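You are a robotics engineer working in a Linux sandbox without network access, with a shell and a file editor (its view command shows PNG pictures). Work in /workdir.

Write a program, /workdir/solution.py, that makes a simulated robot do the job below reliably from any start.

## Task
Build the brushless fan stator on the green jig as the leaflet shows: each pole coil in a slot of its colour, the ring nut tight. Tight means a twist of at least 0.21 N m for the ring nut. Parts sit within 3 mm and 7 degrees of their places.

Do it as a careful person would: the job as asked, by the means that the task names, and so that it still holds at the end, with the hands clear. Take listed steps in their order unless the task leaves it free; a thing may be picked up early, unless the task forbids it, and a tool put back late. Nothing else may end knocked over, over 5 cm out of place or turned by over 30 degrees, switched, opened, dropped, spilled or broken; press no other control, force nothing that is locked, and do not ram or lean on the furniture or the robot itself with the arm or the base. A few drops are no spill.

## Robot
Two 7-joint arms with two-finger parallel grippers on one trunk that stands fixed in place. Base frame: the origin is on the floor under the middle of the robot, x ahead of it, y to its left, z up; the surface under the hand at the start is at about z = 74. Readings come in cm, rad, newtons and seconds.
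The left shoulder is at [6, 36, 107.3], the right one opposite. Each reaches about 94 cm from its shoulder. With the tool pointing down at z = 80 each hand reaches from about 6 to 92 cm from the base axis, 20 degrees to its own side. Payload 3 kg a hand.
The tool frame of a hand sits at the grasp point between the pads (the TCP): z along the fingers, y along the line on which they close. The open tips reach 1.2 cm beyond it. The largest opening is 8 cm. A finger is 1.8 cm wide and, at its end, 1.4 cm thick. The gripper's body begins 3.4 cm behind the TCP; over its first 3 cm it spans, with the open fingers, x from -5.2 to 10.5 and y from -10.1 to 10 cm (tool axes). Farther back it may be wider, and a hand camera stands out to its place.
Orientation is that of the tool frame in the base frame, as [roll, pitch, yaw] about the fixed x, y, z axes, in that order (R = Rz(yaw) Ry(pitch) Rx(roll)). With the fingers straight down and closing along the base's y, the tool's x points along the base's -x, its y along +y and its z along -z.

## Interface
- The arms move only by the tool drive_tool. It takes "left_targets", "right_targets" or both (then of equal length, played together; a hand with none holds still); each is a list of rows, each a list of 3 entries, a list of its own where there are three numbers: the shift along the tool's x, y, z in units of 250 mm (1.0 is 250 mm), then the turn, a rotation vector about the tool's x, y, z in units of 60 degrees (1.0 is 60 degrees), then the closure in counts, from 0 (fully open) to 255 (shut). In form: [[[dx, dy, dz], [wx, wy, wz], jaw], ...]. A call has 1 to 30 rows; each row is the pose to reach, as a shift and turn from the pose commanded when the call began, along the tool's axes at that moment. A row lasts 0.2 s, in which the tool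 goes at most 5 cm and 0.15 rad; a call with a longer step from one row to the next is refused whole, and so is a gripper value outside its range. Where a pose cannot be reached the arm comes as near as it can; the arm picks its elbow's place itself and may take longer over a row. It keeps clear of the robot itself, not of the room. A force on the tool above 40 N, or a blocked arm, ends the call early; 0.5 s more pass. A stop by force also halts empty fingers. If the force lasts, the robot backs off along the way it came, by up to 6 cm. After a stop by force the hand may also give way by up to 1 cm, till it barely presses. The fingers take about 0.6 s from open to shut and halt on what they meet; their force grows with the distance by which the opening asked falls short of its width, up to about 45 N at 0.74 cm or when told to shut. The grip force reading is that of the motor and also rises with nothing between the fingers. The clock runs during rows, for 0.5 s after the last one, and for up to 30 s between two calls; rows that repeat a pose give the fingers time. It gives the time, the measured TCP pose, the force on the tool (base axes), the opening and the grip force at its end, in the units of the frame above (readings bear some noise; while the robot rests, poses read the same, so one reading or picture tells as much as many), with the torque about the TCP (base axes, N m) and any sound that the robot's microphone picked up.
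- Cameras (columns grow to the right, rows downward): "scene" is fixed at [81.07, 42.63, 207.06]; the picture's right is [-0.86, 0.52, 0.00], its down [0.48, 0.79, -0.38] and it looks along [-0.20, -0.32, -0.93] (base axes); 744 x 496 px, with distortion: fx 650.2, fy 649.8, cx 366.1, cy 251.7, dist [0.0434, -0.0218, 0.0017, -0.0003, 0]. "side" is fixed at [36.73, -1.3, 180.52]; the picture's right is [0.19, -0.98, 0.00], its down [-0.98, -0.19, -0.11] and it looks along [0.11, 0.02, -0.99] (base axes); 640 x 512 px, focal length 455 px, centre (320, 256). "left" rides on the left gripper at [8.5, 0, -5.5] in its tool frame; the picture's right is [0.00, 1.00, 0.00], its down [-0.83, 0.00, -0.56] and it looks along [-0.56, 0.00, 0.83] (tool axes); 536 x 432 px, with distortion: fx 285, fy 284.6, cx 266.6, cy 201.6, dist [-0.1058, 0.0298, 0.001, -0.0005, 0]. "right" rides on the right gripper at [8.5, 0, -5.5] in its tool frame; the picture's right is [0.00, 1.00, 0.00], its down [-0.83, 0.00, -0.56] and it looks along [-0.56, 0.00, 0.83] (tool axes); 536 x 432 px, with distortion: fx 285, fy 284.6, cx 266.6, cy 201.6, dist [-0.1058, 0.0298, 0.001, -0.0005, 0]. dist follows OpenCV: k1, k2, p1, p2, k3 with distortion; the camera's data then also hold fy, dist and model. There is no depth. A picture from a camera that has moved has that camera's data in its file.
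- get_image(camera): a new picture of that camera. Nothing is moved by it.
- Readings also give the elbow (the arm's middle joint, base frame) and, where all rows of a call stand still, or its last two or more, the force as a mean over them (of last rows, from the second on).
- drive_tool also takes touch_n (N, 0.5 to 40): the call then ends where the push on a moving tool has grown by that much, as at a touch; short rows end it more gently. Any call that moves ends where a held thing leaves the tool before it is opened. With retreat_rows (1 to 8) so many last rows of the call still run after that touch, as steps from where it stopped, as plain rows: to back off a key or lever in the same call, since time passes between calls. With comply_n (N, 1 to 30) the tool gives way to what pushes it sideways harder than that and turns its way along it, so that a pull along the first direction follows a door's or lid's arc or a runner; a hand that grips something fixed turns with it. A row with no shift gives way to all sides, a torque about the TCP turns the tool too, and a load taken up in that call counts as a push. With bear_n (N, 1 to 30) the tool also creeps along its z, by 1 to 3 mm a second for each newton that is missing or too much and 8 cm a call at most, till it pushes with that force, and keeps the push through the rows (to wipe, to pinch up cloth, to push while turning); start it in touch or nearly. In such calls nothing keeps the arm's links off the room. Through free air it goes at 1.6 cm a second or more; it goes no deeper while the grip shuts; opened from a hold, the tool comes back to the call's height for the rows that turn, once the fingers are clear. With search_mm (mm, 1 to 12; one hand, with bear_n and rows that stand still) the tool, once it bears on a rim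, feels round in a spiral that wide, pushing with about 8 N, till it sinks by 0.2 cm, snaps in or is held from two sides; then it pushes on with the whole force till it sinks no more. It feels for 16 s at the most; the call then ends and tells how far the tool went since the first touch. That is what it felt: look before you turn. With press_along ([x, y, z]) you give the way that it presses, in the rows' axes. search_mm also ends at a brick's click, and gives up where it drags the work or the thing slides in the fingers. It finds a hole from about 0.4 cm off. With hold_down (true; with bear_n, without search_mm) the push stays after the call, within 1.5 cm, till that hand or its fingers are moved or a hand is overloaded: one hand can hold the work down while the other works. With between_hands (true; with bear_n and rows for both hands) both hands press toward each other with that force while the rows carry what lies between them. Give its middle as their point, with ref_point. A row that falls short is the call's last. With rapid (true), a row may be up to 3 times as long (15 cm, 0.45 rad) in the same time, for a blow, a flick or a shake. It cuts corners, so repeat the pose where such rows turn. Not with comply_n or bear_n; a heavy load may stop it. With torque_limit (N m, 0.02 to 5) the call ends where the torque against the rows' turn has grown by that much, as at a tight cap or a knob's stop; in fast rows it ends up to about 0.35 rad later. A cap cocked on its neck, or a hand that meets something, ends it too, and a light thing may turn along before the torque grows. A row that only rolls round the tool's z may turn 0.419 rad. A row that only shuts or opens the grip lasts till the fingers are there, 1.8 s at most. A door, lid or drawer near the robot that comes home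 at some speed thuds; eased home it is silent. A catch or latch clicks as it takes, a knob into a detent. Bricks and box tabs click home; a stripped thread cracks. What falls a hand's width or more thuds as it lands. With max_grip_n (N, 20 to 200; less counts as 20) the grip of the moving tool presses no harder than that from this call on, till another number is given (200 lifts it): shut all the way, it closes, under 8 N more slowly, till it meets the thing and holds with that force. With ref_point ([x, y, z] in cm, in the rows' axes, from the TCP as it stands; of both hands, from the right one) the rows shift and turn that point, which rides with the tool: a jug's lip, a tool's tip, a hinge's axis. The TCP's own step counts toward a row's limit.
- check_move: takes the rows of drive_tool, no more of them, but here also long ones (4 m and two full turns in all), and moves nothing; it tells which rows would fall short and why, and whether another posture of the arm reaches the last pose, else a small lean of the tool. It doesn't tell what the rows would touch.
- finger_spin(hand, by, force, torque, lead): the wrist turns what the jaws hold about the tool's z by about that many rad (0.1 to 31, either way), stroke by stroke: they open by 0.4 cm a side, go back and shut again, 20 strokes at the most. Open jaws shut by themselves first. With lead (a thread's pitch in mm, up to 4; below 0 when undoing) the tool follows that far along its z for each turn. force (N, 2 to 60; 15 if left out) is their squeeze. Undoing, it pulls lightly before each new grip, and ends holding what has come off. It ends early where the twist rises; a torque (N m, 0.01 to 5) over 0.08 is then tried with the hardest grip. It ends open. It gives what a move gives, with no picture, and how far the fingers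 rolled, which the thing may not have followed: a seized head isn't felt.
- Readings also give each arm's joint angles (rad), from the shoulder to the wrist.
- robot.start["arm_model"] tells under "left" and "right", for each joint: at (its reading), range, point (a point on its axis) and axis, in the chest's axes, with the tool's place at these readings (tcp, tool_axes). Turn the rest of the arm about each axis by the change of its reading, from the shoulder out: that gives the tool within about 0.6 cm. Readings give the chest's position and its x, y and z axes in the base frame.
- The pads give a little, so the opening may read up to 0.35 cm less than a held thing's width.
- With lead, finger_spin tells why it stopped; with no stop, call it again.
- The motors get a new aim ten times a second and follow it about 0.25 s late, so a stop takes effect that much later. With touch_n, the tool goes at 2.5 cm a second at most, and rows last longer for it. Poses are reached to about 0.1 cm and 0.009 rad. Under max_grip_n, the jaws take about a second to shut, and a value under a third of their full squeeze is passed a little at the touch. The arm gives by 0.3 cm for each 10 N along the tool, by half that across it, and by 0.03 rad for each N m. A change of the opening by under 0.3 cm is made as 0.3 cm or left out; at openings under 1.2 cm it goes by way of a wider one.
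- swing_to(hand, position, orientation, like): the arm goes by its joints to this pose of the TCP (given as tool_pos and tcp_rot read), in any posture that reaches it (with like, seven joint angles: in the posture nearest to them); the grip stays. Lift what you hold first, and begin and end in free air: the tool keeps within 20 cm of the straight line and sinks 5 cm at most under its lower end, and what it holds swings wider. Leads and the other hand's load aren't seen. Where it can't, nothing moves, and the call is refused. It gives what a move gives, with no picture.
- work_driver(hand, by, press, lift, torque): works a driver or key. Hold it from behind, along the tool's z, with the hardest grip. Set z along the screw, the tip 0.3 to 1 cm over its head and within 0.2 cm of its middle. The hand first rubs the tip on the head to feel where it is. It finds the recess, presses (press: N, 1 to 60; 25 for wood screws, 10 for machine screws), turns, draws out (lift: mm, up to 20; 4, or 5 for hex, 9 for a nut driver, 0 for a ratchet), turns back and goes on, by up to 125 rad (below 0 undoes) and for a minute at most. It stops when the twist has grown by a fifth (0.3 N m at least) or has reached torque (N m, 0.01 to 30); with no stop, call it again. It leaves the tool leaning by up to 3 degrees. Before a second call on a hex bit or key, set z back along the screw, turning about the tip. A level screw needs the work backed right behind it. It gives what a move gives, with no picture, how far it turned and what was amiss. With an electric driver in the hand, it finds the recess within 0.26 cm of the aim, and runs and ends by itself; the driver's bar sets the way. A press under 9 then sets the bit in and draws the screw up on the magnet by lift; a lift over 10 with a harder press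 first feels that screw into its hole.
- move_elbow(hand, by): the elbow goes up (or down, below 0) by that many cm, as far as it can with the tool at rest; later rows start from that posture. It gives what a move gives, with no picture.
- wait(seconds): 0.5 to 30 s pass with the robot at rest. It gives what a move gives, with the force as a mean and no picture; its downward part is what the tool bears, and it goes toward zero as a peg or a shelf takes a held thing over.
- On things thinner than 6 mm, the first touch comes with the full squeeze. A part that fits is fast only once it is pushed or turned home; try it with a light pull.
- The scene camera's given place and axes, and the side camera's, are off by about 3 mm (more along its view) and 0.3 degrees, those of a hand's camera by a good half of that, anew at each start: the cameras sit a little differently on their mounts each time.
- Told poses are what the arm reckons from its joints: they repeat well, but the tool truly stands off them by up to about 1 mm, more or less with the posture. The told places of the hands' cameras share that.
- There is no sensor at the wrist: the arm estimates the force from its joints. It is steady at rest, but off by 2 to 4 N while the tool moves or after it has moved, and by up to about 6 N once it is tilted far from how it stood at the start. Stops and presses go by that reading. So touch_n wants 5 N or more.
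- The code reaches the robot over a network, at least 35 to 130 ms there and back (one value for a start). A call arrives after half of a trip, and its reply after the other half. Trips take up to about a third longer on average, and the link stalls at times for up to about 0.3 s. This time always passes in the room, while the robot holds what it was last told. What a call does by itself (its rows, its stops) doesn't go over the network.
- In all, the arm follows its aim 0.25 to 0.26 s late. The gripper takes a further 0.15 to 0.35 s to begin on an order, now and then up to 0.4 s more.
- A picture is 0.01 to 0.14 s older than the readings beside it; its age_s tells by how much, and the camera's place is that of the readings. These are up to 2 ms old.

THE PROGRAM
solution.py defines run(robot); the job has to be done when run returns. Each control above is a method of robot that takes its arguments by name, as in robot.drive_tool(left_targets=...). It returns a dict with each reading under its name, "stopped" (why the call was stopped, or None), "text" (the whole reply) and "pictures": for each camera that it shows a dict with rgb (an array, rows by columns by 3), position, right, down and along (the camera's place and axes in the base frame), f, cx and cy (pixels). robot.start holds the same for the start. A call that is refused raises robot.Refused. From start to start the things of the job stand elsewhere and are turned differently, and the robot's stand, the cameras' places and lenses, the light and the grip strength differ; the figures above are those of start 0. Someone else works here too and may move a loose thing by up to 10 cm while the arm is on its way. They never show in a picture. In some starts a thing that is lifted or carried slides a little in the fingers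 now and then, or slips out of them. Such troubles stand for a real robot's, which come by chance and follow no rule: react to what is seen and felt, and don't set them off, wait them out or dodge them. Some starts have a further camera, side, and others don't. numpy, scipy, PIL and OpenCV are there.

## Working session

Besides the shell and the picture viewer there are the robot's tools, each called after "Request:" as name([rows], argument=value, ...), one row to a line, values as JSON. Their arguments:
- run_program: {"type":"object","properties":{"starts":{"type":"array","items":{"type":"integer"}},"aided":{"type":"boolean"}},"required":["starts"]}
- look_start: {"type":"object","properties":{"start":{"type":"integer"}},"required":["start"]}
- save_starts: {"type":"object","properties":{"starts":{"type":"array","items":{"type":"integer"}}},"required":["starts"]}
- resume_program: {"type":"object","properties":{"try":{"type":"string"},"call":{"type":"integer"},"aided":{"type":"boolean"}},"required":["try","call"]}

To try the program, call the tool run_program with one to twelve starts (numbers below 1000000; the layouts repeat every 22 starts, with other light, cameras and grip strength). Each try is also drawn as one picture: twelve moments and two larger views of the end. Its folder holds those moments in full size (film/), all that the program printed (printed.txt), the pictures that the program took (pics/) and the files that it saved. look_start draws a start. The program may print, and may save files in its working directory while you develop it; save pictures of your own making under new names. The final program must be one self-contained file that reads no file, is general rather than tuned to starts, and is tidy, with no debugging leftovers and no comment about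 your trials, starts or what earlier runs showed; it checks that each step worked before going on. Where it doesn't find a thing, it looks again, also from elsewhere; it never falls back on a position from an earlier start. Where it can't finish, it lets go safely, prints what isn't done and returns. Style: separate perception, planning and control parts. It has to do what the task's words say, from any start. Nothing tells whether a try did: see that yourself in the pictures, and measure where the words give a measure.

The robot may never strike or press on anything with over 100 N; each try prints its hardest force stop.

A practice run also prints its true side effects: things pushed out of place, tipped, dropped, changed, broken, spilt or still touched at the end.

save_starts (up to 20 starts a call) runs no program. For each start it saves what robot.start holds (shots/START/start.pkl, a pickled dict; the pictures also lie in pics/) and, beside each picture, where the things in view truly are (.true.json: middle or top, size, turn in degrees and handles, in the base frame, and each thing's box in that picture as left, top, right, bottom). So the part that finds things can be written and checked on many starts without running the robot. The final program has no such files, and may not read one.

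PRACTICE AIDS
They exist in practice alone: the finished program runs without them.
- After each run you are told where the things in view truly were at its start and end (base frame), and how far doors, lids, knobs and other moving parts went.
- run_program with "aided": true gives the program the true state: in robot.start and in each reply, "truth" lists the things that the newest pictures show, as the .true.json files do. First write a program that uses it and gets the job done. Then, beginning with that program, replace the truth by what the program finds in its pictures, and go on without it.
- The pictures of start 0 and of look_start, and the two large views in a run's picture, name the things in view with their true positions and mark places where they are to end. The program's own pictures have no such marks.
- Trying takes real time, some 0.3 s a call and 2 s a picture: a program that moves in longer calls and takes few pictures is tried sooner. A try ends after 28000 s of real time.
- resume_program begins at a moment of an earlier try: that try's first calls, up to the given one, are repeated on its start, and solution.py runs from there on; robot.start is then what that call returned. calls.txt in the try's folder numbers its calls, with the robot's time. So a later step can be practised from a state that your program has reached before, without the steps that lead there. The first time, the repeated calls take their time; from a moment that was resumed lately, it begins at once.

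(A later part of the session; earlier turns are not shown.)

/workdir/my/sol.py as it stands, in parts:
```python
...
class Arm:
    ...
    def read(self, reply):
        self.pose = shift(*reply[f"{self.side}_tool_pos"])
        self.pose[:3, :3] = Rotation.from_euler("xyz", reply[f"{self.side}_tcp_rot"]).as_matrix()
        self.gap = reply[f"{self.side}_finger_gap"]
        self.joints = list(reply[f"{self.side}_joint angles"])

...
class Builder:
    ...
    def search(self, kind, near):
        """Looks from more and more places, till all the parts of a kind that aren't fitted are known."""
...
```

```bash
cd /workdir/my && cat > t32.py <<'E'
import re,glob,collections,numpy as np
S=collections.defaultdict(list)
for f in sorted(glob.glob('/workdir/runs/0*/log.txt')):
    if f.split('/')[-2]<'019': continue
    L=open(f).read().split('\n')
    for i,l in enumerate(L):
        m=re.search(r'CHOOSE (\w+) coil \((\S+) (\S+) (\S+)\|(\S+) (\S+) (\S+)\) \w+ stage pick \((\S+) (\S+) (\S+)\|(\S+) (\S+) (\S+)\) w(\S+) f(\S+).* t(\d+)>(\d+)',l)
        if not m or int(m[16])<12: continue
        res='?'
        for k in L[i+1:]:
            if 'CHOOSE' in k: break
            if 'grasp gap' in k: res='g%.2f'%(float(k.split()[4])-float(m[14]))
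            if 'Setback' in k: res+=' '+k.split(':',1)[1][:34]; break
        nxt=next((k for k in L[i+1:] if 'CHOOSE '+m[1] in k),''); t2=re.findall(r' t(\d+)>',nxt)
        print(f.split('/')[-2],'part',m[4],m[5],m[6],'pickz',m[10],'roll/pitch',m[11],m[12],'dyaw',(int(m[13])-int(m[7]))%180,'w',m[14],'f',m[15],m[16]+'>'+m[17],res,'next',t2[:1])
E
python3 t32.py | sort -k12,12n -k14,14n | cut -c1-170
```

```text
025_start26 part 76.08 -0 46 pickz 77.58 roll/pitch 180 0 dyaw 1 w 2.7 f 0.7 46>2 g-0.06 next ['0']
026_start35 part 79.82 0 -36 pickz 81.70 roll/pitch 180 10 dyaw 1 w 2.7 f 0.6 36>4 ?  the fingers didn't get hold of it next ['0']
019_start18 part 76.11 -2 47 pickz 77.09 roll/pitch 180 0 dyaw 3 w 2.7 f 0.5 47>1 g-0.03 next ['0']
026_start38 part 79.85 12 -39 pickz 81.89 roll/pitch -180 5 dyaw 18 w 4.4 f 3.1 40>4 ?  the fingers didn't get hold of it next []
026_start38 part 75.97 157 81 pickz 77.17 roll/pitch 174 10 dyaw 23 w 2.8 f 1.3 99>27 ? next ['92']
019_start18 part 76.05 150 87 pickz 76.67 roll/pitch 180 35 dyaw 30 w 2.7 f 0.5 92>4 g-0.03 next ['0']
026_start33 part 75.50 180 0 pickz 76.04 roll/pitch 180 25 dyaw 30 w 4.3 f 0.8 180>100 g-0.01 next ['90']
019_start16 part 75.52 88 -24 pickz 77.31 roll/pitch -174 5 dyaw 50 w 3.8 f 1.1 88>45 g-0.13 next ['0']
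026_start38 part 76.00 124 87 pickz 77.27 roll/pitch 174 5 dyaw 55 w 2.7 f 0.9 92>25 ? next ['0']
026_start38 part 76.01 121 87 pickz 76.82 roll/pitch 180 -5 dyaw 60 w 2.7 f 0.5 92>56 ? next ['91']
019_start19 part 75.66 -178 -2 pickz 75.88 roll/pitch 180 20 dyaw 60 w 4.5 f 1.0 177>105 g-0.16 next ['105']
019_start18 part 75.94 -71 86 pickz 76.34 roll/pitch 174 -5 dyaw 71 w 2.7 f 0.3 89>41 ? next ['95']
019_start19 part 76.14 44 -17 pickz 76.42 roll/pitch 180 -15 dyaw 73 w 4.4 f 0.6 46>6 ? next ['0']
019_start19 part 75.88 -107 -29 pickz 76.21 roll/pitch 174 15 dyaw 79 w 4.4 f 0.7 105>38 ? next ['90']
019_start18 part 76.04 28 -4 pickz 76.85 roll/pitch 180 -30 dyaw 82 w 4.1 f 0.5 29>1 g-0.03 next ['0']
019_start16 part 76.05 49 -5 pickz 76.81 roll/pitch 180 -5 dyaw 86 w 4.1 f 0.1 49>13 ? next ['0']
019_start19 part 75.51 90 -22 pickz 76.28 roll/pitch -174 -10 dyaw 89 w 4.2 f 0.2 90>46 g-0.07 next ['46']
026_start33 part 75.55 -90 -21 pickz 75.86 roll/pitch 180 -35 dyaw 89 w 4.3 f 0.7 90>22 g-0.07 next ['0']
024_start19 part 75.58 -90 -22 pickz 76.99 roll/pitch -180 -10 dyaw 90 w 3.3 f 0.9 90>42 ?  no free way for the hand (65.69 - next ['90']
024_start19 part 75.58 -90 -22 pickz 76.99 roll/pitch -180 -10 dyaw 90 w 3.3 f 0.9 90>42 ?  no free way for the hand (65.71 - next ['90']
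024_start19 part 75.58 -90 -22 pickz 76.99 roll/pitch -180 -10 dyaw 90 w 3.3 f 0.9 90>42 ?  no free way for the hand (65.72 - next ['90']
024_start19 part 75.58 -90 -22 pickz 76.99 roll/pitch -180 -10 dyaw 90 w 3.3 f 0.9 90>42 ?  no free way for the hand (65.72 - next ['90']
024_start19 part 75.58 -90 -22 pickz 76.99 roll/pitch -180 -10 dyaw 90 w 3.3 f 0.9 90>42 ?  no free way for the hand (65.73 - next ['90']
024_start19 part 75.58 -90 -22 pickz 76.99 roll/pitch -180 -10 dyaw 90 w 3.3 f 0.9 90>42 ?  no free way for the hand (65.73 - next ['90']
024_start19 part 75.58 -90 -22 pickz 76.99 roll/pitch -180 -10 dyaw 90 w 3.3 f 0.9 90>42 ?  no free way for the hand (65.74 - next ['90']
024_start19 part 75.58 -90 -22 pickz 76.99 roll/pitch -180 -10 dyaw 90 w 3.3 f 0.9 90>42 ?  no free way for the hand (65.76 - next ['90']
024_start19 part 75.58 -90 -22 pickz 76.99 roll/pitch 180 -10 dyaw 90 w 3.3 f 0.9 90>42 ?  no free way for the hand (65.77 - next ['90']
024_start19 part 75.58 -90 -22 pickz 76.99 roll/pitch 180 -10 dyaw 90 w 3.3 f 0.9 90>42 ?  no free way for the hand (65.77 - next []
025_start26 part 75.55 90 -22 pickz 76.90 roll/pitch 180 0 dyaw 90 w 3.3 f 1.1 90>30 g-0.26  stopped in row 16 (left hand): th next ['46']
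025_start41 part 75.56 -89 -21 pickz 76.90 roll/pitch 180 0 dyaw 90 w 3.3 f 1.3 89>33 g-0.22  stopped in row 13 (right hand): t next ['90']
026_start33 part 75.55 -90 -22 pickz 76.89 roll/pitch 180 5 dyaw 90 w 3.3 f 0.9 90>26 ?  the fingers didn't get hold of it next ['90']
026_start33 part 75.57 90 -22 pickz 76.98 roll/pitch 180 10 dyaw 90 w 3.3 f 0.9 90>26 g-0.27 next ['0']
026_start33 part 75.59 90 -22 pickz 76.93 roll/pitch 180 0 dyaw 90 w 3.3 f 1.3 90>30 g-0.27 next ['0']
026_start33 part 75.54 -90 -22 pickz 76.88 roll/pitch 180 5 dyaw 90 w 3.4 f 1.6 90>26 ?  the fingers didn't get hold of it next ['90']
024_start19 part 75.56 -90 -22 pickz 76.88 roll/pitch -180 -10 dyaw 90 w 3.5 f 0.6 90>42 ?  no free way for the hand (65.75 - next ['90']
024_start19 part 75.58 -90 -22 pickz 76.90 roll/pitch -180 -10 dyaw 90 w 3.5 f 0.6 90>42 ?  no free way for the hand (65.75 - next ['90']
025_start26 part 75.55 90 -22 pickz 76.87 roll/pitch 180 -10 dyaw 90 w 3.5 f 1.2 90>42 ?  the fingers didn't get hold of it next ['90']
026_start33 part 75.51 -90 -22 pickz 76.84 roll/pitch 180 10 dyaw 90 w 3.5 f 1.2 90>22 ?  the fingers didn't get hold of it next ['90']
026_start33 part 75.51 -90 -22 pickz 76.84 roll/pitch 180 10 dyaw 90 w 3.5 f 1.2 90>22 ?  the fingers didn't get hold of it next ['90']
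026_start33 part 75.51 -90 -23 pickz 76.84 roll/pitch -180 -10 dyaw 90 w 3.5 f 1.1 90>42 ?  the fingers didn't get hold of it next ['90']
026_start33 part 75.52 -90 -22 pickz 76.84 roll/pitch 180 10 dyaw 90 w 3.5 f 0.6 90>22 ?  the fingers didn't get hold of it next ['90']
026_start36 part 75.55 -90 -22 pickz 76.87 roll/pitch 180 10 dyaw 90 w 3.5 f 0.6 90>22 ?  the fingers didn't get hold of it next ['90']
026_start37 part 75.55 -90 -22 pickz 76.88 roll/pitch 180 10 dyaw 90 w 3.5 f 1.2 90>22 g-0.42 next ['0']
019_start18 part 76.29 -89 0 pickz 76.65 roll/pitch 180 35 dyaw 90 w 4.0 f 0.1 89>1 ? next ['91']
026_start33 part 75.61 -180 0 pickz 76.55 roll/pitch 180 15 dyaw 90 w 4.0 f 0.3 180>100 g-0.04 next ['90']
026_start33 part 76.06 137 1 pickz 77.25 roll/pitch -180 35 dyaw 90 w 4.0 f 0.4 137>45 ? next ['180']
026_start33 part 76.07 137 0 pickz 76.17 roll/pitch -180 -55 dyaw 90 w 4.0 f 0.1 137>49 ? next ['44']
026_start36 part 75.48 180 -1 pickz 76.66 roll/pitch 180 35 dyaw 90 w 4.0 f 0.3 179>92 g-0.01 next ['90']
026_start36 part 75.51 -180 0 pickz 75.84 roll/pitch 180 25 dyaw 90 w 4.0 f 0.2 179>92 g0.03 next ['90']
026_start37 part 75.51 180 0 pickz 76.29 roll/pitch 180 25 dyaw 90 w 4.0 f 0.4 180>92 g0.00 next ['90']
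019_start18 part 75.48 179 -3 pickz 76.19 roll/pitch -180 -55 dyaw 90 w 4.1 f 0.3 177>89 g-0.10 next ['89']
019_start16 part 75.67 90 -20 pickz 76.38 roll/pitch 180 30 dyaw 90 w 4.3 f 0.8 90>6 g-0.21 next ['0']
019_start18 part 75.57 -91 -21 pickz 76.14 roll/pitch 180 -55 dyaw 90 w 4.3 f 0.7 91>7 g-0.04 next ['0']
019_start19 part 75.75 -90 -21 pickz 76.05 roll/pitch 180 15 dyaw 90 w 4.3 f 0.6 90>22 g-0.08 next ['0']
025_start41 part 75.55 90 -23 pickz 75.90 roll/pitch 180 0 dyaw 90 w 4.3 f 1.1 90>34 g-0.17 next ['0']
026_start33 part 75.52 -90 -22 pickz 75.79 roll/pitch 180 -50 dyaw 90 w 4.3 f 0.9 90>10 g-0.04  stopped in row 22 (left hand): th next ['90']
026_start33 part 75.54 90 -22 pickz 75.86 roll/pitch 180 30 dyaw 90 w 4.3 f 1.1 90>10 g-0.04 next ['0']
026_start36 part 75.50 -90 -22 pickz 75.82 roll/pitch 180 30 dyaw 90 w 4.3 f 1.0 90>10 g-0.03 next ['0']
026_start36 part 75.55 -90 -22 pickz 75.82 roll/pitch -180 -50 dyaw 90 w 4.3 f 0.6 90>10 g-0.03 next ['0']
026_start37 part 75.56 -89 -21 pickz 76.97 roll/pitch -180 10 dyaw 91 w 3.3 f 1.0 89>25 g-0.10  it has slipped out next ['0']
026_start33 part 75.53 -90 -22 pickz 76.85 roll/pitch 180 -10 dyaw 91 w 3.5 f 0.6 90>42 ?  the fingers didn't get hold of it next ['90']
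019_start16 part 75.55 93 -19 pickz 75.85 roll/pitch 180 10 dyaw 91 w 4.3 f 0.3 93>29 ? next ['88']
019_start19 part 75.46 94 -27 pickz 75.79 roll/pitch 180 -15 dyaw 91 w 4.4 f 0.7 93>45 ? next ['90']
019_start16 part 76.11 55 2 pickz 77.29 roll/pitch 180 0 dyaw 92 w 4.0 f 0.3 55>19 ? next ['49']
019_start16 part 75.61 -88 -21 pickz 76.11 roll/pitch 174 -10 dyaw 92 w 4.4 f 0.9 88>44 g-0.28 next ['44']
026_start33 part 76.00 -95 89 pickz 76.78 roll/pitch 180 15 dyaw 95 w 2.7 f 0.5 90>18 g-0.06  stopped in row 15 (left hand): th next ['0']
019_start16 part 76.12 -43 -13 pickz 76.25 roll/pitch -180 -15 dyaw 104 w 4.3 f 0.4 44>0 ? next ['0']
026_start38 part 75.97 -108 86 pickz 77.19 roll/pitch 180 20 dyaw 108 w 2.7 f 0.6 91>15 g-0.06 next ['0']
019_start19 part 75.65 -88 -24 pickz 76.74 roll/pitch 166 29 dyaw 114 w 4.2 f 0.9 88>20 g-0.10 next ['0']
026_start37 part 76.09 -180 47 pickz 76.25 roll/pitch -173 30 dyaw 123 w 4.4 f 0.7 133>57 ? next ['132']
026_start37 part 76.07 -179 48 pickz 76.57 roll/pitch 180 25 dyaw 129 w 4.5 f 1.7 132>57 g-0.02 next ['89']
026_start33 part 75.50 -90 -23 pickz 75.93 roll/pitch -174 0 dyaw 130 w 4.4 f 0.8 90>55 ? next ['90']
026_start37 part 76.09 180 47 pickz 76.60 roll/pitch 180 30 dyaw 130 w 4.5 f 1.5 133>54 ?  the fingers didn't get hold of it next ['133']
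025_start26 part 75.50 180 -0 pickz 76.71 roll/pitch -180 20 dyaw 140 w 4.4 f 1.7 180>104 g-0.11 next ['90']
019_start18 part 75.89 -158 84 pickz 76.25 roll/pitch 180 -5 dyaw 158 w 2.7 f 0.5 95>47 g-0.01 next ['47']
026_start33 part 79.78 22 -39 pickz 81.78 roll/pitch -180 0 dyaw 173 w 4.2 f 2.3 44>33 ?  the fingers didn't get hold of it next ['137']
026_start33 part 76.07 137 -0 pickz 77.42 roll/pitch -160 -53 dyaw 174 w 4.2 f 1.7 137>92 ? next ['90']
```

```bash
cd /workdir/my; wc -l src/*; cat build.py; cat ed.py; cat log.py; cat drop.py
```

```text
   91 src/10_base.py
  256 src/20_shapes.py
  151 src/30_views.py
  258 src/35_find.py
  133 src/40_scene.py
   93 src/50_reach.py
  333 src/60_plan.py
  121 src/70_arm.py
  427 src/80_job.py
 1863 total
import glob,sys
src=''.join(open(f).read() for f in sorted(glob.glob('/workdir/my/src/[0-9]*.py'))).rstrip()+'\n'
open('/workdir/my/sol.py','w').write(src)
if len(sys.argv)>1:
    for tail in sys.argv[2:]: src+='\n\n'+open(tail).read()
    open('/workdir/solution.py','w').write(src)
def sub(name,*pairs):
    import glob
    p=glob.glob(f'/workdir/my/src/{name}*.py')[0] if name[0].isdigit() else '/workdir/my/'+name
    s=open(p).read()
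    for a,b in zip(pairs[::2],pairs[1::2]):
        assert s.count(a)==1,(name,s.count(a),a[:80])
        s=s.replace(a,b)
    open(p,'w').write(s)
def between(name,start,end,new):
    import glob
    p=glob.glob(f'/workdir/my/src/{name}*.py')[0]; s=open(p).read()
    assert s.count(start)==1,(name,s.count(start),start)
    i=s.index(start); j=s.index(end,i+len(start)) if end else len(s)
    open(p,'w').write(s[:i]+new+s[j:])
_run = run
SKIP_NUT = True
def run(robot):
    import json, time, sys, traceback
    out = open("log.txt", "w"); pics = open("pics.jsonl", "w"); state = dict(t=0, n=0, truth=[], call=0)
    def say(*a):
        out.write(f"{state['t']:.0f} c{state['call']} " + " ".join(str(x) for x in a) + "\n"); out.flush()
    def P(p):
        if p is None: return "None"
        e = Rotation.from_matrix(p[:3, :3]).as_euler("xyz", degrees=True)
        return "(%.2f %.2f %.2f|%.0f %.0f %.0f)" % (*p[:3, 3], *e)
    def H(p):
        return "(%.2f %.2f %.2f|tip %.1f)" % (*p[:3, 3], np.degrees(np.arctan2(p[0, 2], -p[2, 2])))
    def true_near(pos, name=None):
        c = [t for t in state["truth"] if "centre" in t and (name is None or t["name"].replace(" pole", "") == name)]
        if not c: return ""
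        t = min(c, key=lambda t: np.linalg.norm(np.array(t["centre"]) - pos))
        return f"TRUE {t['centre']} y{t.get('yaw')} t{t.get('tilt')}"
    class Spy:
        def __getattr__(self, name):
            f = getattr(robot, name)
            if name in ("start", "Refused"): return f
            def call(**k):
                r = f(**k); state["call"] += 1; state["t"] = r.get("t", state["t"]); state["text"] = r.get("text", "")
                if name == "get_image":
                    state["n"] += 1; state["truth"] = r.get("truth", [])
                    a = B[0].arms[k["camera"]]
                    pics.write(json.dumps(dict(n=state["n"], call=state["call"], side=a.side, gap=a.gap, mount=a.mount_error.tolist(), by=[sys._getframe(i).f_code.co_name for i in (2, 3, 4)],
                        load=B[0].load and [B[0].load.kind.name, B[0].load.pose.tolist()], truth=[t for t in state["truth"] if "centre" in t])) + "\n"); pics.flush()
                elif r.get("stopped") and "force on the tool changed" not in r["stopped"]: say("STOP", r["stopped"][:70], P(B[0].arm.pose), [r.get(B[0].arm.side + k) for k in ("_tool_pos", "_finger_gap", "_finger_force")])
                return r
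            return call
    B = []
    def wrap(owner, name, after):
        get = (lambda: owner[name]) if isinstance(owner, dict) else (lambda: getattr(owner, name))
        f = get()
        def g(*a, **k):
            t = time.process_time(); r = f(*a, **k); after(r, time.process_time() - t, *a, **k); return r
        owner.__setitem__(name, g) if isinstance(owner, dict) else setattr(owner, name, g)
    G = globals()
    wrap(Builder, "__init__", lambda r, t, s, *a: B.append(s))
    wrap(Builder, "get_bearings", lambda r, t, s: say("bearings", {k: P(v) for k, v in s.hubs.items()}, [a.mount_error.round(2).tolist() for a in s.arms.values()], "|".join(f"{p.kind.name} {p.quality:.2f} {p.position[:2].round(0)}" for p in s.scene.loose), f"cpu {t:.0f}"))
    wrap(Builder, "choose", lambda r, t, s, k: say("CHOOSE", k.name, P(r[0].pose), r[1].side, "final" if r[1].final else "stage", "pick", P(r[0].pose @ r[1].grip.pose), "w%.1f" % r[1].grip.width, "f%.1f" % r[1].grip.flaw, "goal", P(r[1].goal), "t%.0f>%.0f" % (np.degrees(tilt_of(r[0].pose)), np.degrees(tilt_of(r[1].goal))), f"cpu {t:.0f}"))
    wrap(Scene, "revise", lambda r, t, s, v, xy, rad, k, *j: say(f" revise pic{state['n']}", "jig" * any(j), [f"{P(p.pose)} q{p.quality:.2f} {true_near(p.position, k.name)}" for p in r], f"cpu {t:.0f}"))
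    wrap(Scene, "revise_jig", lambda r, t, s, v, k: say(f" JIG pic{state['n']}", [f"{P(p.pose)} q{p.quality:.2f} s{p.shown:.2f} {true_near(p.position, k.name)}" for p in s.loose if p.perched], true_near(s.hub[:3, 3] + 2 * Z, k.name), f"cpu {t:.0f}"))
    wrap(Builder, "grasp", lambda r, t, s, *a: say(" grasp gap", s.arm.gap, H(s.load.pose)))
    wrap(G, "measure_hold", lambda r, t, v, k, e: say(f" hold pic{state['n']}", H(r), "gap", B[0].arm.gap, "q%.2f" % judge(v, k, v.tool @ r).quality, P(v.tool @ r), true_near((v.tool @ r)[:3, 3], k.name), f"cpu {t:.0f}"))
    wrap(G, "measure_hub", lambda r, t, v, h: B[0].load and say(" hub", None if r is None else (r[:3, 3] - h[:3, 3]).round(2)))
    wrap(Arm, "feel", lambda r, t, s, target, **k: say(" feel", r, (s.pose[:3, 3] - target[:3, 3]).round(2), "z%.2f" % s.pose[2, 3]))
    wrap(Arm, "spin", lambda r, t, s, *a, **k: say(" spin", P(s.pose), r, " ".join(l for l in state["text"].split("\n") if not l.startswith(("left_", "right_", "chest")))))
    wrap(Arm, "feel_round", lambda r, t, s: say(" ROUND", P(s.pose)))
    wrap(Arm, "untwist", lambda r, t, s: say(" PRINT untwist", s.joints))
    wrap(Builder, "feels_seated", lambda r, t, s, k, m: say(" FELT", k.name, r))
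    wrap(G, "measure_nut", lambda r, t, *a: say(" NUT", r, true_near(np.zeros(3), "ring nut"), true_near(np.zeros(3), "driver board")))
    wrap(G, "measure_seated", lambda r, t, v, k, seat: sys._getframe(2).f_code.co_name == "looks_seated" and say(f" DONE pic{state['n']}", k.name, "q%.2f" % r.quality, (r.position - seat[:3, 3]).round(2), "%.0fdeg" % np.degrees(angle_between(nearest_alike(k, r.pose, seat), seat)), true_near(seat[:3, 3], k.name)))
    if "hook" in G: hook(B, say, P)
    if SKIP_NUT: Builder.tighten = lambda *a: None
    import builtins
    G["print"] = lambda *a: (say("PRINT", *a, *([P(B[0].arm.pose), B[0].arm.joints] if "short" in a[0] or "way" in a[0] else [])), builtins.print(*a))
    try: _run(Spy())
    except Exception: say(traceback.format_exc()); raise
    say("END")
def hook(B, say, P):
    rng = np.random.default_rng(); count = {}; travel = Builder.travel
    def dropping(self, goal):
        arm, key = self.arm, len(self.scene.fitted) if self.scene else -1
        if not self.load or not self.move or not self.move.final or count.get(key, 0) >= 1 or self.load.kind.name not in DROP_KINDS or rng.random() > DROP_P:
            return travel(self, goal)
        way = route(arm.side, arm.pose, goal, self.scene.obstacles(), arm.gap, self.load)
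        if way is None: return travel(self, goal)
        count[key] = count.get(key, 0) + 1
        poses = [arm.pose]
        for w in way: poses += glide(arm.side, poses[-1], w, 1.5)
        near = [i for i, p in enumerate(poses) if i > 2 and np.linalg.norm(p[:2, 3] - self.scene.hub[:2, 3]) < 7.5]
        i = rng.choice(near) if near and rng.random() < DROP_DECK else rng.integers(3, len(poses))
        arm.drive(poses[1:i + 1])
        if rng.random() < DROP_TILT:
            want = raised(arm.pose, rng.uniform(2, 5))
            arm.follow([want])
            want = want @ turn(X * rng.uniform(-25, 25) * DEG) @ turn(Y * rng.uniform(-40, 40) * DEG)
            if np.isfinite(strain(arm.side, want)) and clearance(self.scene.obstacles(), want, 8, self.load) > 0.5:
                with suppress(Setback): arm.follow([want])
        say("DROP", self.load.kind.name, P(arm.pose @ self.load.pose), "r %.1f" % np.linalg.norm(arm.pose[:2, 3] - self.scene.hub[:2, 3]))
        arm.open_to(7); self.load = None
        arm.follow([raised(arm.pose, 2)]); arm.open_to(1.4)
        raise Setback("dropped on purpose")
    Builder.travel = dropping
DROP_P, DROP_DECK, DROP_TILT = 0.8, 0.4, 0.75
DROP_KINDS = [k.name for k in KINDS]
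```

```bash
cd /workdir/my; cat src/10_base.py src/20_shapes.py
```

```text
"""Builds the brushless fan stator on the green jig, in the order of the leaflet.

Lengths are in cm and angles in rad. A pose is a 4 x 4 matrix, in the base frame unless its name says otherwise.
The file has five parts: shapes, perception, planning, control and the job itself.
"""
import copy
import itertools
from contextlib import suppress
from dataclasses import dataclass, replace
from functools import cached_property, lru_cache
from typing import NamedTuple

import cv2
import numpy as np
from scipy import ndimage
from scipy.spatial import cKDTree
from scipy.spatial.transform import Rotation

X, Y, Z = np.eye(3)
DEG = np.pi / 180
SIDES = ("left", "right")


def shift(x=0.0, y=0.0, z=0.0):
    pose = np.eye(4)
    pose[:3, 3] = x, y, z
    return pose


def turn(rotation_vector):
    pose = np.eye(4)
    pose[:3, :3] = cv2.Rodrigues(np.asarray(rotation_vector, float))[0]
    return pose


def frame(x_axis, y_axis, z_axis, origin=(0, 0, 0)):
    pose = np.eye(4)
    pose[:3] = np.column_stack([x_axis, y_axis, z_axis, origin])
    return pose


def inverse(pose):
    return frame(*pose[:3, :3], -pose[:3, 3] @ pose[:3, :3])


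def place(pose, points):
    return points @ pose[:3, :3].T + pose[:3, 3]


def moved_to(pose, origin):
    return frame(*pose[:3, :3].T, origin)


def rotation_between(first, second):
    """The rotation vector, in the first pose's axes, that turns it into the second."""
    return Rotation.from_matrix(first[:3, :3].T @ second[:3, :3]).as_rotvec()


def angle_between(first, second):
    return np.linalg.norm(rotation_between(first, second))


def distance_between(first, second):
    return np.linalg.norm(first[:3, 3] - second[:3, 3])


def tilt_of(pose):
    return np.arccos(np.clip(pose[2, 2], -1, 1))


def yaw_of(pose):
    return np.arctan2(pose[1, 0], pose[0, 0])


def unit(vectors):
    return vectors / (np.linalg.norm(vectors, axis=-1, keepdims=True) + 1e-12)


def wrapped(angle, period=2 * np.pi):
    return (angle + period / 2) % period - period / 2


def turn_onto(source, target):
    """The least turn that takes one unit vector onto another."""
    axis = np.cross(source, target)
    return turn(unit(axis) * np.arctan2(np.linalg.norm(axis), source @ target))


def ramp(value, low, high):
    return np.clip((value - low) / (high - low), 0, 1)


# ======================================================================================================================
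# Shapes: the parts as the leaflet draws them, the jig and the hand
# ======================================================================================================================

TABLE_Z = 74.0
JIG_RADIUS, JIG_TOP = 6.4, 77.2
HUB_TOP, SHAFT_TOP = 79.6, 85.25
LEAFLET_TOP, LEAFLET_HEEL = np.array([15.0, 0, 26.0]), np.array([19.5, 0, 0])       # both from its foot
COLOURS = ("red", "yellow", "blue")
SLOT_COLOURS = COLOURS * 2      # counterclockwise from the hub's x axis, 60 degrees apart
THREAD_PITCH_MM = 1.75
TIGHT_NUT_Z = 84.33


def rectangle(x_from, x_to, half_width):
    return [(x_from, -half_width), (x_to, -half_width), (x_to, half_width), (x_from, half_width)]


def trapezoid(x_from, half_width_from, x_to, half_width_to):
    return [(x_from, -half_width_from), (x_to, -half_width_to), (x_to, half_width_to), (x_from, half_width_from)]


def circle(radius, corners=32):
    angles = np.arange(corners) * 2 * np.pi / corners
    return radius * np.column_stack([np.cos(angles), np.sin(angles)]) * 2 / (1 + np.cos(np.pi / corners))


def spread(start, end, spacing):
    """Evenly spaced points between two points, the ends left out."""
    count = max(1, round(np.linalg.norm(np.subtract(end, start)) / spacing))
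    return start + np.subtract(end, start) * ((np.arange(count) + 0.5) / count)[:, None]


def sphere(count):
    """Unit vectors spread evenly over all directions."""
    z, angle = np.linspace(-1, 1, count), np.arange(count) * np.pi * (3 - np.sqrt(5))
    return np.column_stack([np.sqrt(1 - z ** 2) * np.cos(angle), np.sqrt(1 - z ** 2) * np.sin(angle), z])


DIRECTIONS = cKDTree(sphere(4000))


class Prism:
    """A convex solid: a counterclockwise outline drawn out along z, then put at a pose. It may have a bore."""

    def __init__(self, material, outline, low, high, at=np.eye(4), bore=0.0, outlined=True):
        self.material, self.outline, self.low, self.high = material, np.array(outline, float), low, high
        self.at, self.bore, self.outlined = at, bore, outlined
        along = unit(np.roll(self.outline, -1, axis=0) - self.outline)
        self.sides = np.column_stack([along[:, 1], -along[:, 0], np.zeros(len(along))])
        self.side_offsets = np.sum(self.sides[:, :2] * self.outline, axis=1)
        self.normals = np.vstack([self.sides, Z, -Z]) @ at[:3, :3].T
        self.offsets = np.r_[self.side_offsets, high, -low] + self.normals @ at[:3, 3]
        self.corners = place(at, np.array([(*xy, z) for z in (low, high) for xy in self.outline]))
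        self.volume = (cv2.contourArea(np.float32(self.outline)) - np.pi * bore ** 2) * (high - low)

    def blocks(self, points, eye):
        """Which of the points lie inside the solid, or behind it as seen from the eye."""
        depth = self.offsets - 0.004 - points @ self.normals.T
        rate = unit(eye - points) @ self.normals.T
        limit = depth / np.where(np.abs(rate) < 1e-9, 1e-9, rate)
        enters = np.where(rate < 0, limit, 0).max(axis=1)
        leaves = np.where(rate >= 0, limit, np.inf).min(axis=1)
        return enters < leaves

    def edges(self, spacing):
        """Rows of point, tangent, the normals of the two faces that meet there, and whether they form a crease."""
        rows = []
        rims = [(self.outline, 1)] + ([(circle(self.bore, 16), -1)] if self.bore else [])
        for outline, outward in rims:
            for start, end in zip(outline, np.roll(outline, -1, axis=0)):
                tangent = unit(np.r_[end - start, 0])
                side = outward * np.cross(tangent, Z)
                for z, face in ((self.low, -Z), (self.high, Z)):
                    points = spread(np.r_[start, z], np.r_[end, z], spacing)
                    rows += [(point, tangent, face, side if outward > 0 else face, True) for point in points]
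        if self.high - self.low > spacing:
            for corner, side, before in zip(self.outline, self.sides, np.roll(self.sides, 1, axis=0)):
                points = spread(np.r_[corner, self.low], np.r_[corner, self.high], spacing)
                rows += [(point, Z, side, before, side @ before < 0.6) for point in points]
        points, *directions, crease = map(np.array, zip(*rows))
        return (place(self.at, points), *(d @ self.at[:3, :3].T for d in directions), crease)

    def surface(self, spacing):
        """Rows of point, normal and the area that the point stands for."""
        rows = []
        low, high = self.outline.min(axis=0), self.outline.max(axis=0)
        xs, ys = (spread([a], [b], spacing)[:, 0] for a, b in zip(low, high))
        cell = np.prod(high - low) / len(xs) / len(ys)
        for xy in itertools.product(xs, ys):
            if np.all(self.sides[:, :2] @ xy < self.side_offsets) and np.hypot(*xy) >= self.bore:
                rows += [((*xy, self.high), Z, cell), ((*xy, self.low), -Z, cell)]
        heights = spread([self.low], [self.high], spacing)[:, 0]
        for start, end, side in zip(self.outline, np.roll(self.outline, -1, axis=0), self.sides):
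            line = spread(start, end, spacing)
            cell = np.linalg.norm(end - start) * (self.high - self.low) / len(line) / len(heights)
            rows += [((*xy, z), side, cell) for xy in line for z in heights]
        points, normals, areas = map(np.array, zip(*rows))
        return place(self.at, points), normals @ self.at[:3, :3].T, areas


def block(low, high, at):
    outline = [(low[0], low[1]), (high[0], low[1]), (high[0], high[1]), (low[0], high[1])]
    return Prism("any", outline, low[2], high[2], at)


def hidden(prisms, points, eye):
    return np.any([prism.blocks(points, eye) for prism in prisms], axis=0)


class Shape:
    """A thing made of prisms, with sample points on its edges and on its faces."""

    def __init__(self, prisms, spacing=0.2):
        self.prisms, self.spacing = prisms, spacing
        self.corners = np.vstack([prism.corners for prism in prisms])
        self.bounds = np.array([self.corners.min(axis=0), self.corners.max(axis=0)])
        self.balance = np.average([p.corners.mean(axis=0) for p in prisms], axis=0, weights=[p.volume for p in prisms])
        edges = [prism.edges(spacing) for prism in prisms if prism.outlined]
        self.edge_points, self.tangents, self.face_a, self.face_b, self.crease = map(np.concatenate, zip(*edges))
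        faces = [prism.surface(1.75 * spacing) for prism in prisms]
        self.face_points, self.face_normals, self.face_areas = map(np.concatenate, zip(*faces))
        self.face_materials = np.concatenate([[p.material] * len(f[0]) for p, f in zip(prisms, faces)])
        self.points = np.vstack([self.corners, self.face_points[::5]])
        self.skin = np.vstack([self.edge_points, self.face_points])

    @cached_property
    def resting_tilts(self):
        """For each of DIRECTIONS: if the thing is let go with about that side down, the worst tilt it may rest at."""
        down, levers = DIRECTIONS.data, self.corners - self.balance
        for _ in range(200):
            down = unit(down - 0.02 * levers[np.argmax(down @ levers.T, axis=1)])
        return np.arccos(-down[:, 2])[DIRECTIONS.query(DIRECTIONS.data, k=24)[1]].max(axis=1)

    def resting_tilt(self, pose):
        """The same for a pose, or for an array of them."""
        return self.resting_tilts[DIRECTIONS.query(-pose[..., 2, :3])[1]]

    def edges_seen_from(self, eye):
        sight = eye - self.edge_points
        front_a, front_b = np.sum(sight * self.face_a, axis=1) > 0, np.sum(sight * self.face_b, axis=1) > 0
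        index = np.flatnonzero((front_a != front_b) | (self.crease & front_a))
        index = index[~hidden(self.prisms, self.edge_points[index], eye)]
        return self.edge_points[index], self.tangents[index]

    def faces_seen_from(self, eye):
        """Points, their materials and their areas square to the line of sight."""
        facing = np.sum(unit(eye - self.face_points) * self.face_normals, axis=1)
        index = np.flatnonzero(facing > 0.1)
        index = index[~hidden(self.prisms, self.face_points[index], eye)]
        return self.face_points[index], self.face_materials[index], (self.face_areas * facing)[index]


def coil_shape(colour):
    """x runs from the dovetail to the pole shoe; the coloured band lies over the top."""
    def winding(half_width, bottom, top, bevel=0.15):
        return [(-half_width + bevel, bottom), (half_width - bevel, bottom), (half_width, bottom + bevel),
                (half_width, top - bevel), (half_width - bevel, top), (-half_width + bevel, top),
                (-half_width, top - bevel), (-half_width, bottom + bevel)]

    along_x = frame(Y, Z, X)
    shoe = [(np.sqrt(6.0 ** 2 - y ** 2) - 4.0, y) for y in np.linspace(-2.28, 2.28, 10)]
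    return Shape([
        Prism("steel", trapezoid(-2.0, 0.5, -1.0, 0.33), -0.7, 0.7),
        Prism("steel", rectangle(-1.0, -0.8, 0.33), -0.7, 0.7),
        Prism(colour, rectangle(-0.8, -0.63, 1.325), -1.49, 1.49),
        Prism("copper", winding(1.22, -1.4, 1.4), -0.63, 1.28, along_x),
        Prism(colour, winding(1.28, 0.1, 1.45), -0.06, 0.71, along_x),
        Prism(colour, rectangle(1.28, 1.45, 1.325), -1.49, 1.49),
        Prism("steel", [(1.45, -2.25)] + shoe + [(1.45, 2.25)], -0.7, 0.7)])


def hub_shape():
    """The origin is the middle of the hub's top, and x points at a red slot."""
    prisms = [Prism("steel", circle(0.85, 16), 0, 3.9, outlined=False),
              Prism("steel", circle(0.7, 16), 3.9, SHAFT_TOP - HUB_TOP, outlined=False)]
    for slot, colour in enumerate(SLOT_COLOURS):
        prisms.append(Prism(colour, trapezoid(1.055, 0.384, 1.915, 0.742), 0.05, 0.06, turn(Z * slot * 60 * DEG)))
    return Shape(prisms, spacing=0.1)


def board_shape():
    """x points at a chip."""
    chips = [Prism("black", rectangle(2.35, 3.05, 0.35), -0.54, -0.4, turn(Z * k * 60 * DEG)) for k in range(6)]
    return Shape([Prism("board", circle(4.2), -0.7, -0.54), Prism("black", circle(1.2), -0.54, 0.7, bore=0.8), *chips],
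                 spacing=0.3)


@dataclass(frozen=True, eq=False)
class Kind:
    """A kind of part. Its pose has the origin at its middle, and z up when it stands as it is to be fitted."""
    name: str
    shape: Shape
    signature: str          # the material that tells it from the other things
    radius: float           # of the patch of that material
    period: float           # the turn about z after which it looks the same; 0 if round
    rests: tuple            # the directions that can point down where it lies, the right one first
    leans: tuple            # more of them, for where it is propped on something
    seat_z: float           # the height of its middle once it is put on the stator
    width: float            # as the fingers hold it for fitting

    @property
    def is_coil(self):
        return self.signature in COLOURS

    @property
    def signature_height(self):
        return 1.9 if self.is_coil else 0.7

    def resting(self, rest, yaw, xy, floor=TABLE_Z):
        pose = turn(Z * yaw) @ (turn(X * np.pi) if rest[2] > 0.99 else turn_onto(unit(np.array(rest, float)), -Z))
        return shift(*xy, floor - place(pose, self.shape.corners)[:, 2].min()) @ pose


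COIL_RESTS = (-Z, Z, X, -X, *((x, side * y, side * z) for side in (1, -1) for x, y, z in (
    (-0.38, 0.925, 0), (0.71, 0, 0.7), (-0.55, 0, 0.83), (0, 0.68, 0.73), (0, 0.68, -0.73))))
RING_LEANS = ((0.4, 0, -0.92), (0.75, 0, -0.66), (0.5, 0, 0.87))
COILS = [Kind(f"{colour} coil", coil_shape(colour), colour, 1.4, 360 * DEG, COIL_RESTS, (), 78.9, 2.67)
         for colour in COLOURS]
DISC = Kind("clamp disc", Shape([Prism("steel", circle(2.9), -0.7, -0.45, bore=0.8),
                                 Prism("steel", circle(1.3), -0.45, 0.7, bore=0.8)], spacing=0.25),
            "steel", 2.6, 0, (-Z, Z), RING_LEANS, 80.3, 2.5)
SPACER = Kind("nylon spacer", Shape([Prism("white", circle(1.28), -0.6, 0.6, bore=0.8)]),
              "white", 1.3, 0, (-Z, X), RING_LEANS[:2], 81.6, 2.4)
BOARD = Kind("driver board", board_shape(), "board", 3.8, 60 * DEG, (-Z, Z), RING_LEANS, 82.9, 2.25)
NUT = Kind("ring nut", Shape([Prism("brass", circle(1.45), -0.35, 0.72, bore=0.62),
                              Prism("brass", circle(1.15), -0.7, -0.35, bore=0.62, outlined=False),
                              Prism("brass", circle(1.1), -0.73, -0.72, bore=0.62)]),
           "brass", 1.4, 0, (-Z, Z, X), RING_LEANS, 85.4, 2.93)
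KINDS = COILS + [DISC, SPACER, BOARD, NUT]
LEAFLET_ORDER = [coil for coil in COILS for _ in range(2)] + [DISC, SPACER, BOARD, NUT]
HUB = hub_shape()

CAMERA_IN_TOOL = frame(Y, unit(np.array([-0.8268, 0, -0.5625])), unit(np.array([-0.5625, 0, 0.8268])), (8.5, 0, -5.5))
FULL_GAP = 8.0


@lru_cache(maxsize=64)
def hand_boxes(gap):
    """The hand as boxes along the tool's axes, each a lower and an upper corner; the first two are the pads."""
    def both_fingers(inner, outer, back, front):
        inner, outer = gap / 2 + inner, gap / 2 + outer
        return [[(-0.9, inner, back), (0.9, outer, front)], [(-0.9, -outer, back), (0.9, -inner, front)]]

    fingers = both_fingers(0, 1.5, -0.7, 1.2) + both_fingers(0.3, 2.2, -1.6, -0.7) + both_fingers(0.3, 2.7, -3.4, -1.6)
    return np.array(fingers + [
        [(-1.5, -10.2, -4.0), (1.5, 10.2, -3.4)],       # body, widening toward the wrist
        [(-1.9, -10.2, -6.5), (1.9, 10.2, -4.0)],
        [(-2.5, -10.2, -11.0), (2.5, 10.2, -6.5)],
        [(-5.3, -1.7, -8.6), (-1.9, 1.7, -4.4)],        # box at the back
        [(2.0, -0.7, -10.0), (8.2, 0.7, -6.8)],         # camera stalk
        [(7.7, -1.4, -8.5), (11.0, 1.4, -4.9)],         # camera
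        [(-4.7, -4.7, -28.0), (4.7, 4.7, -11.0)],       # wrist
        [(-3.0, -9.2, -16.5), (3.0, 9.2, -11.0)]])
```

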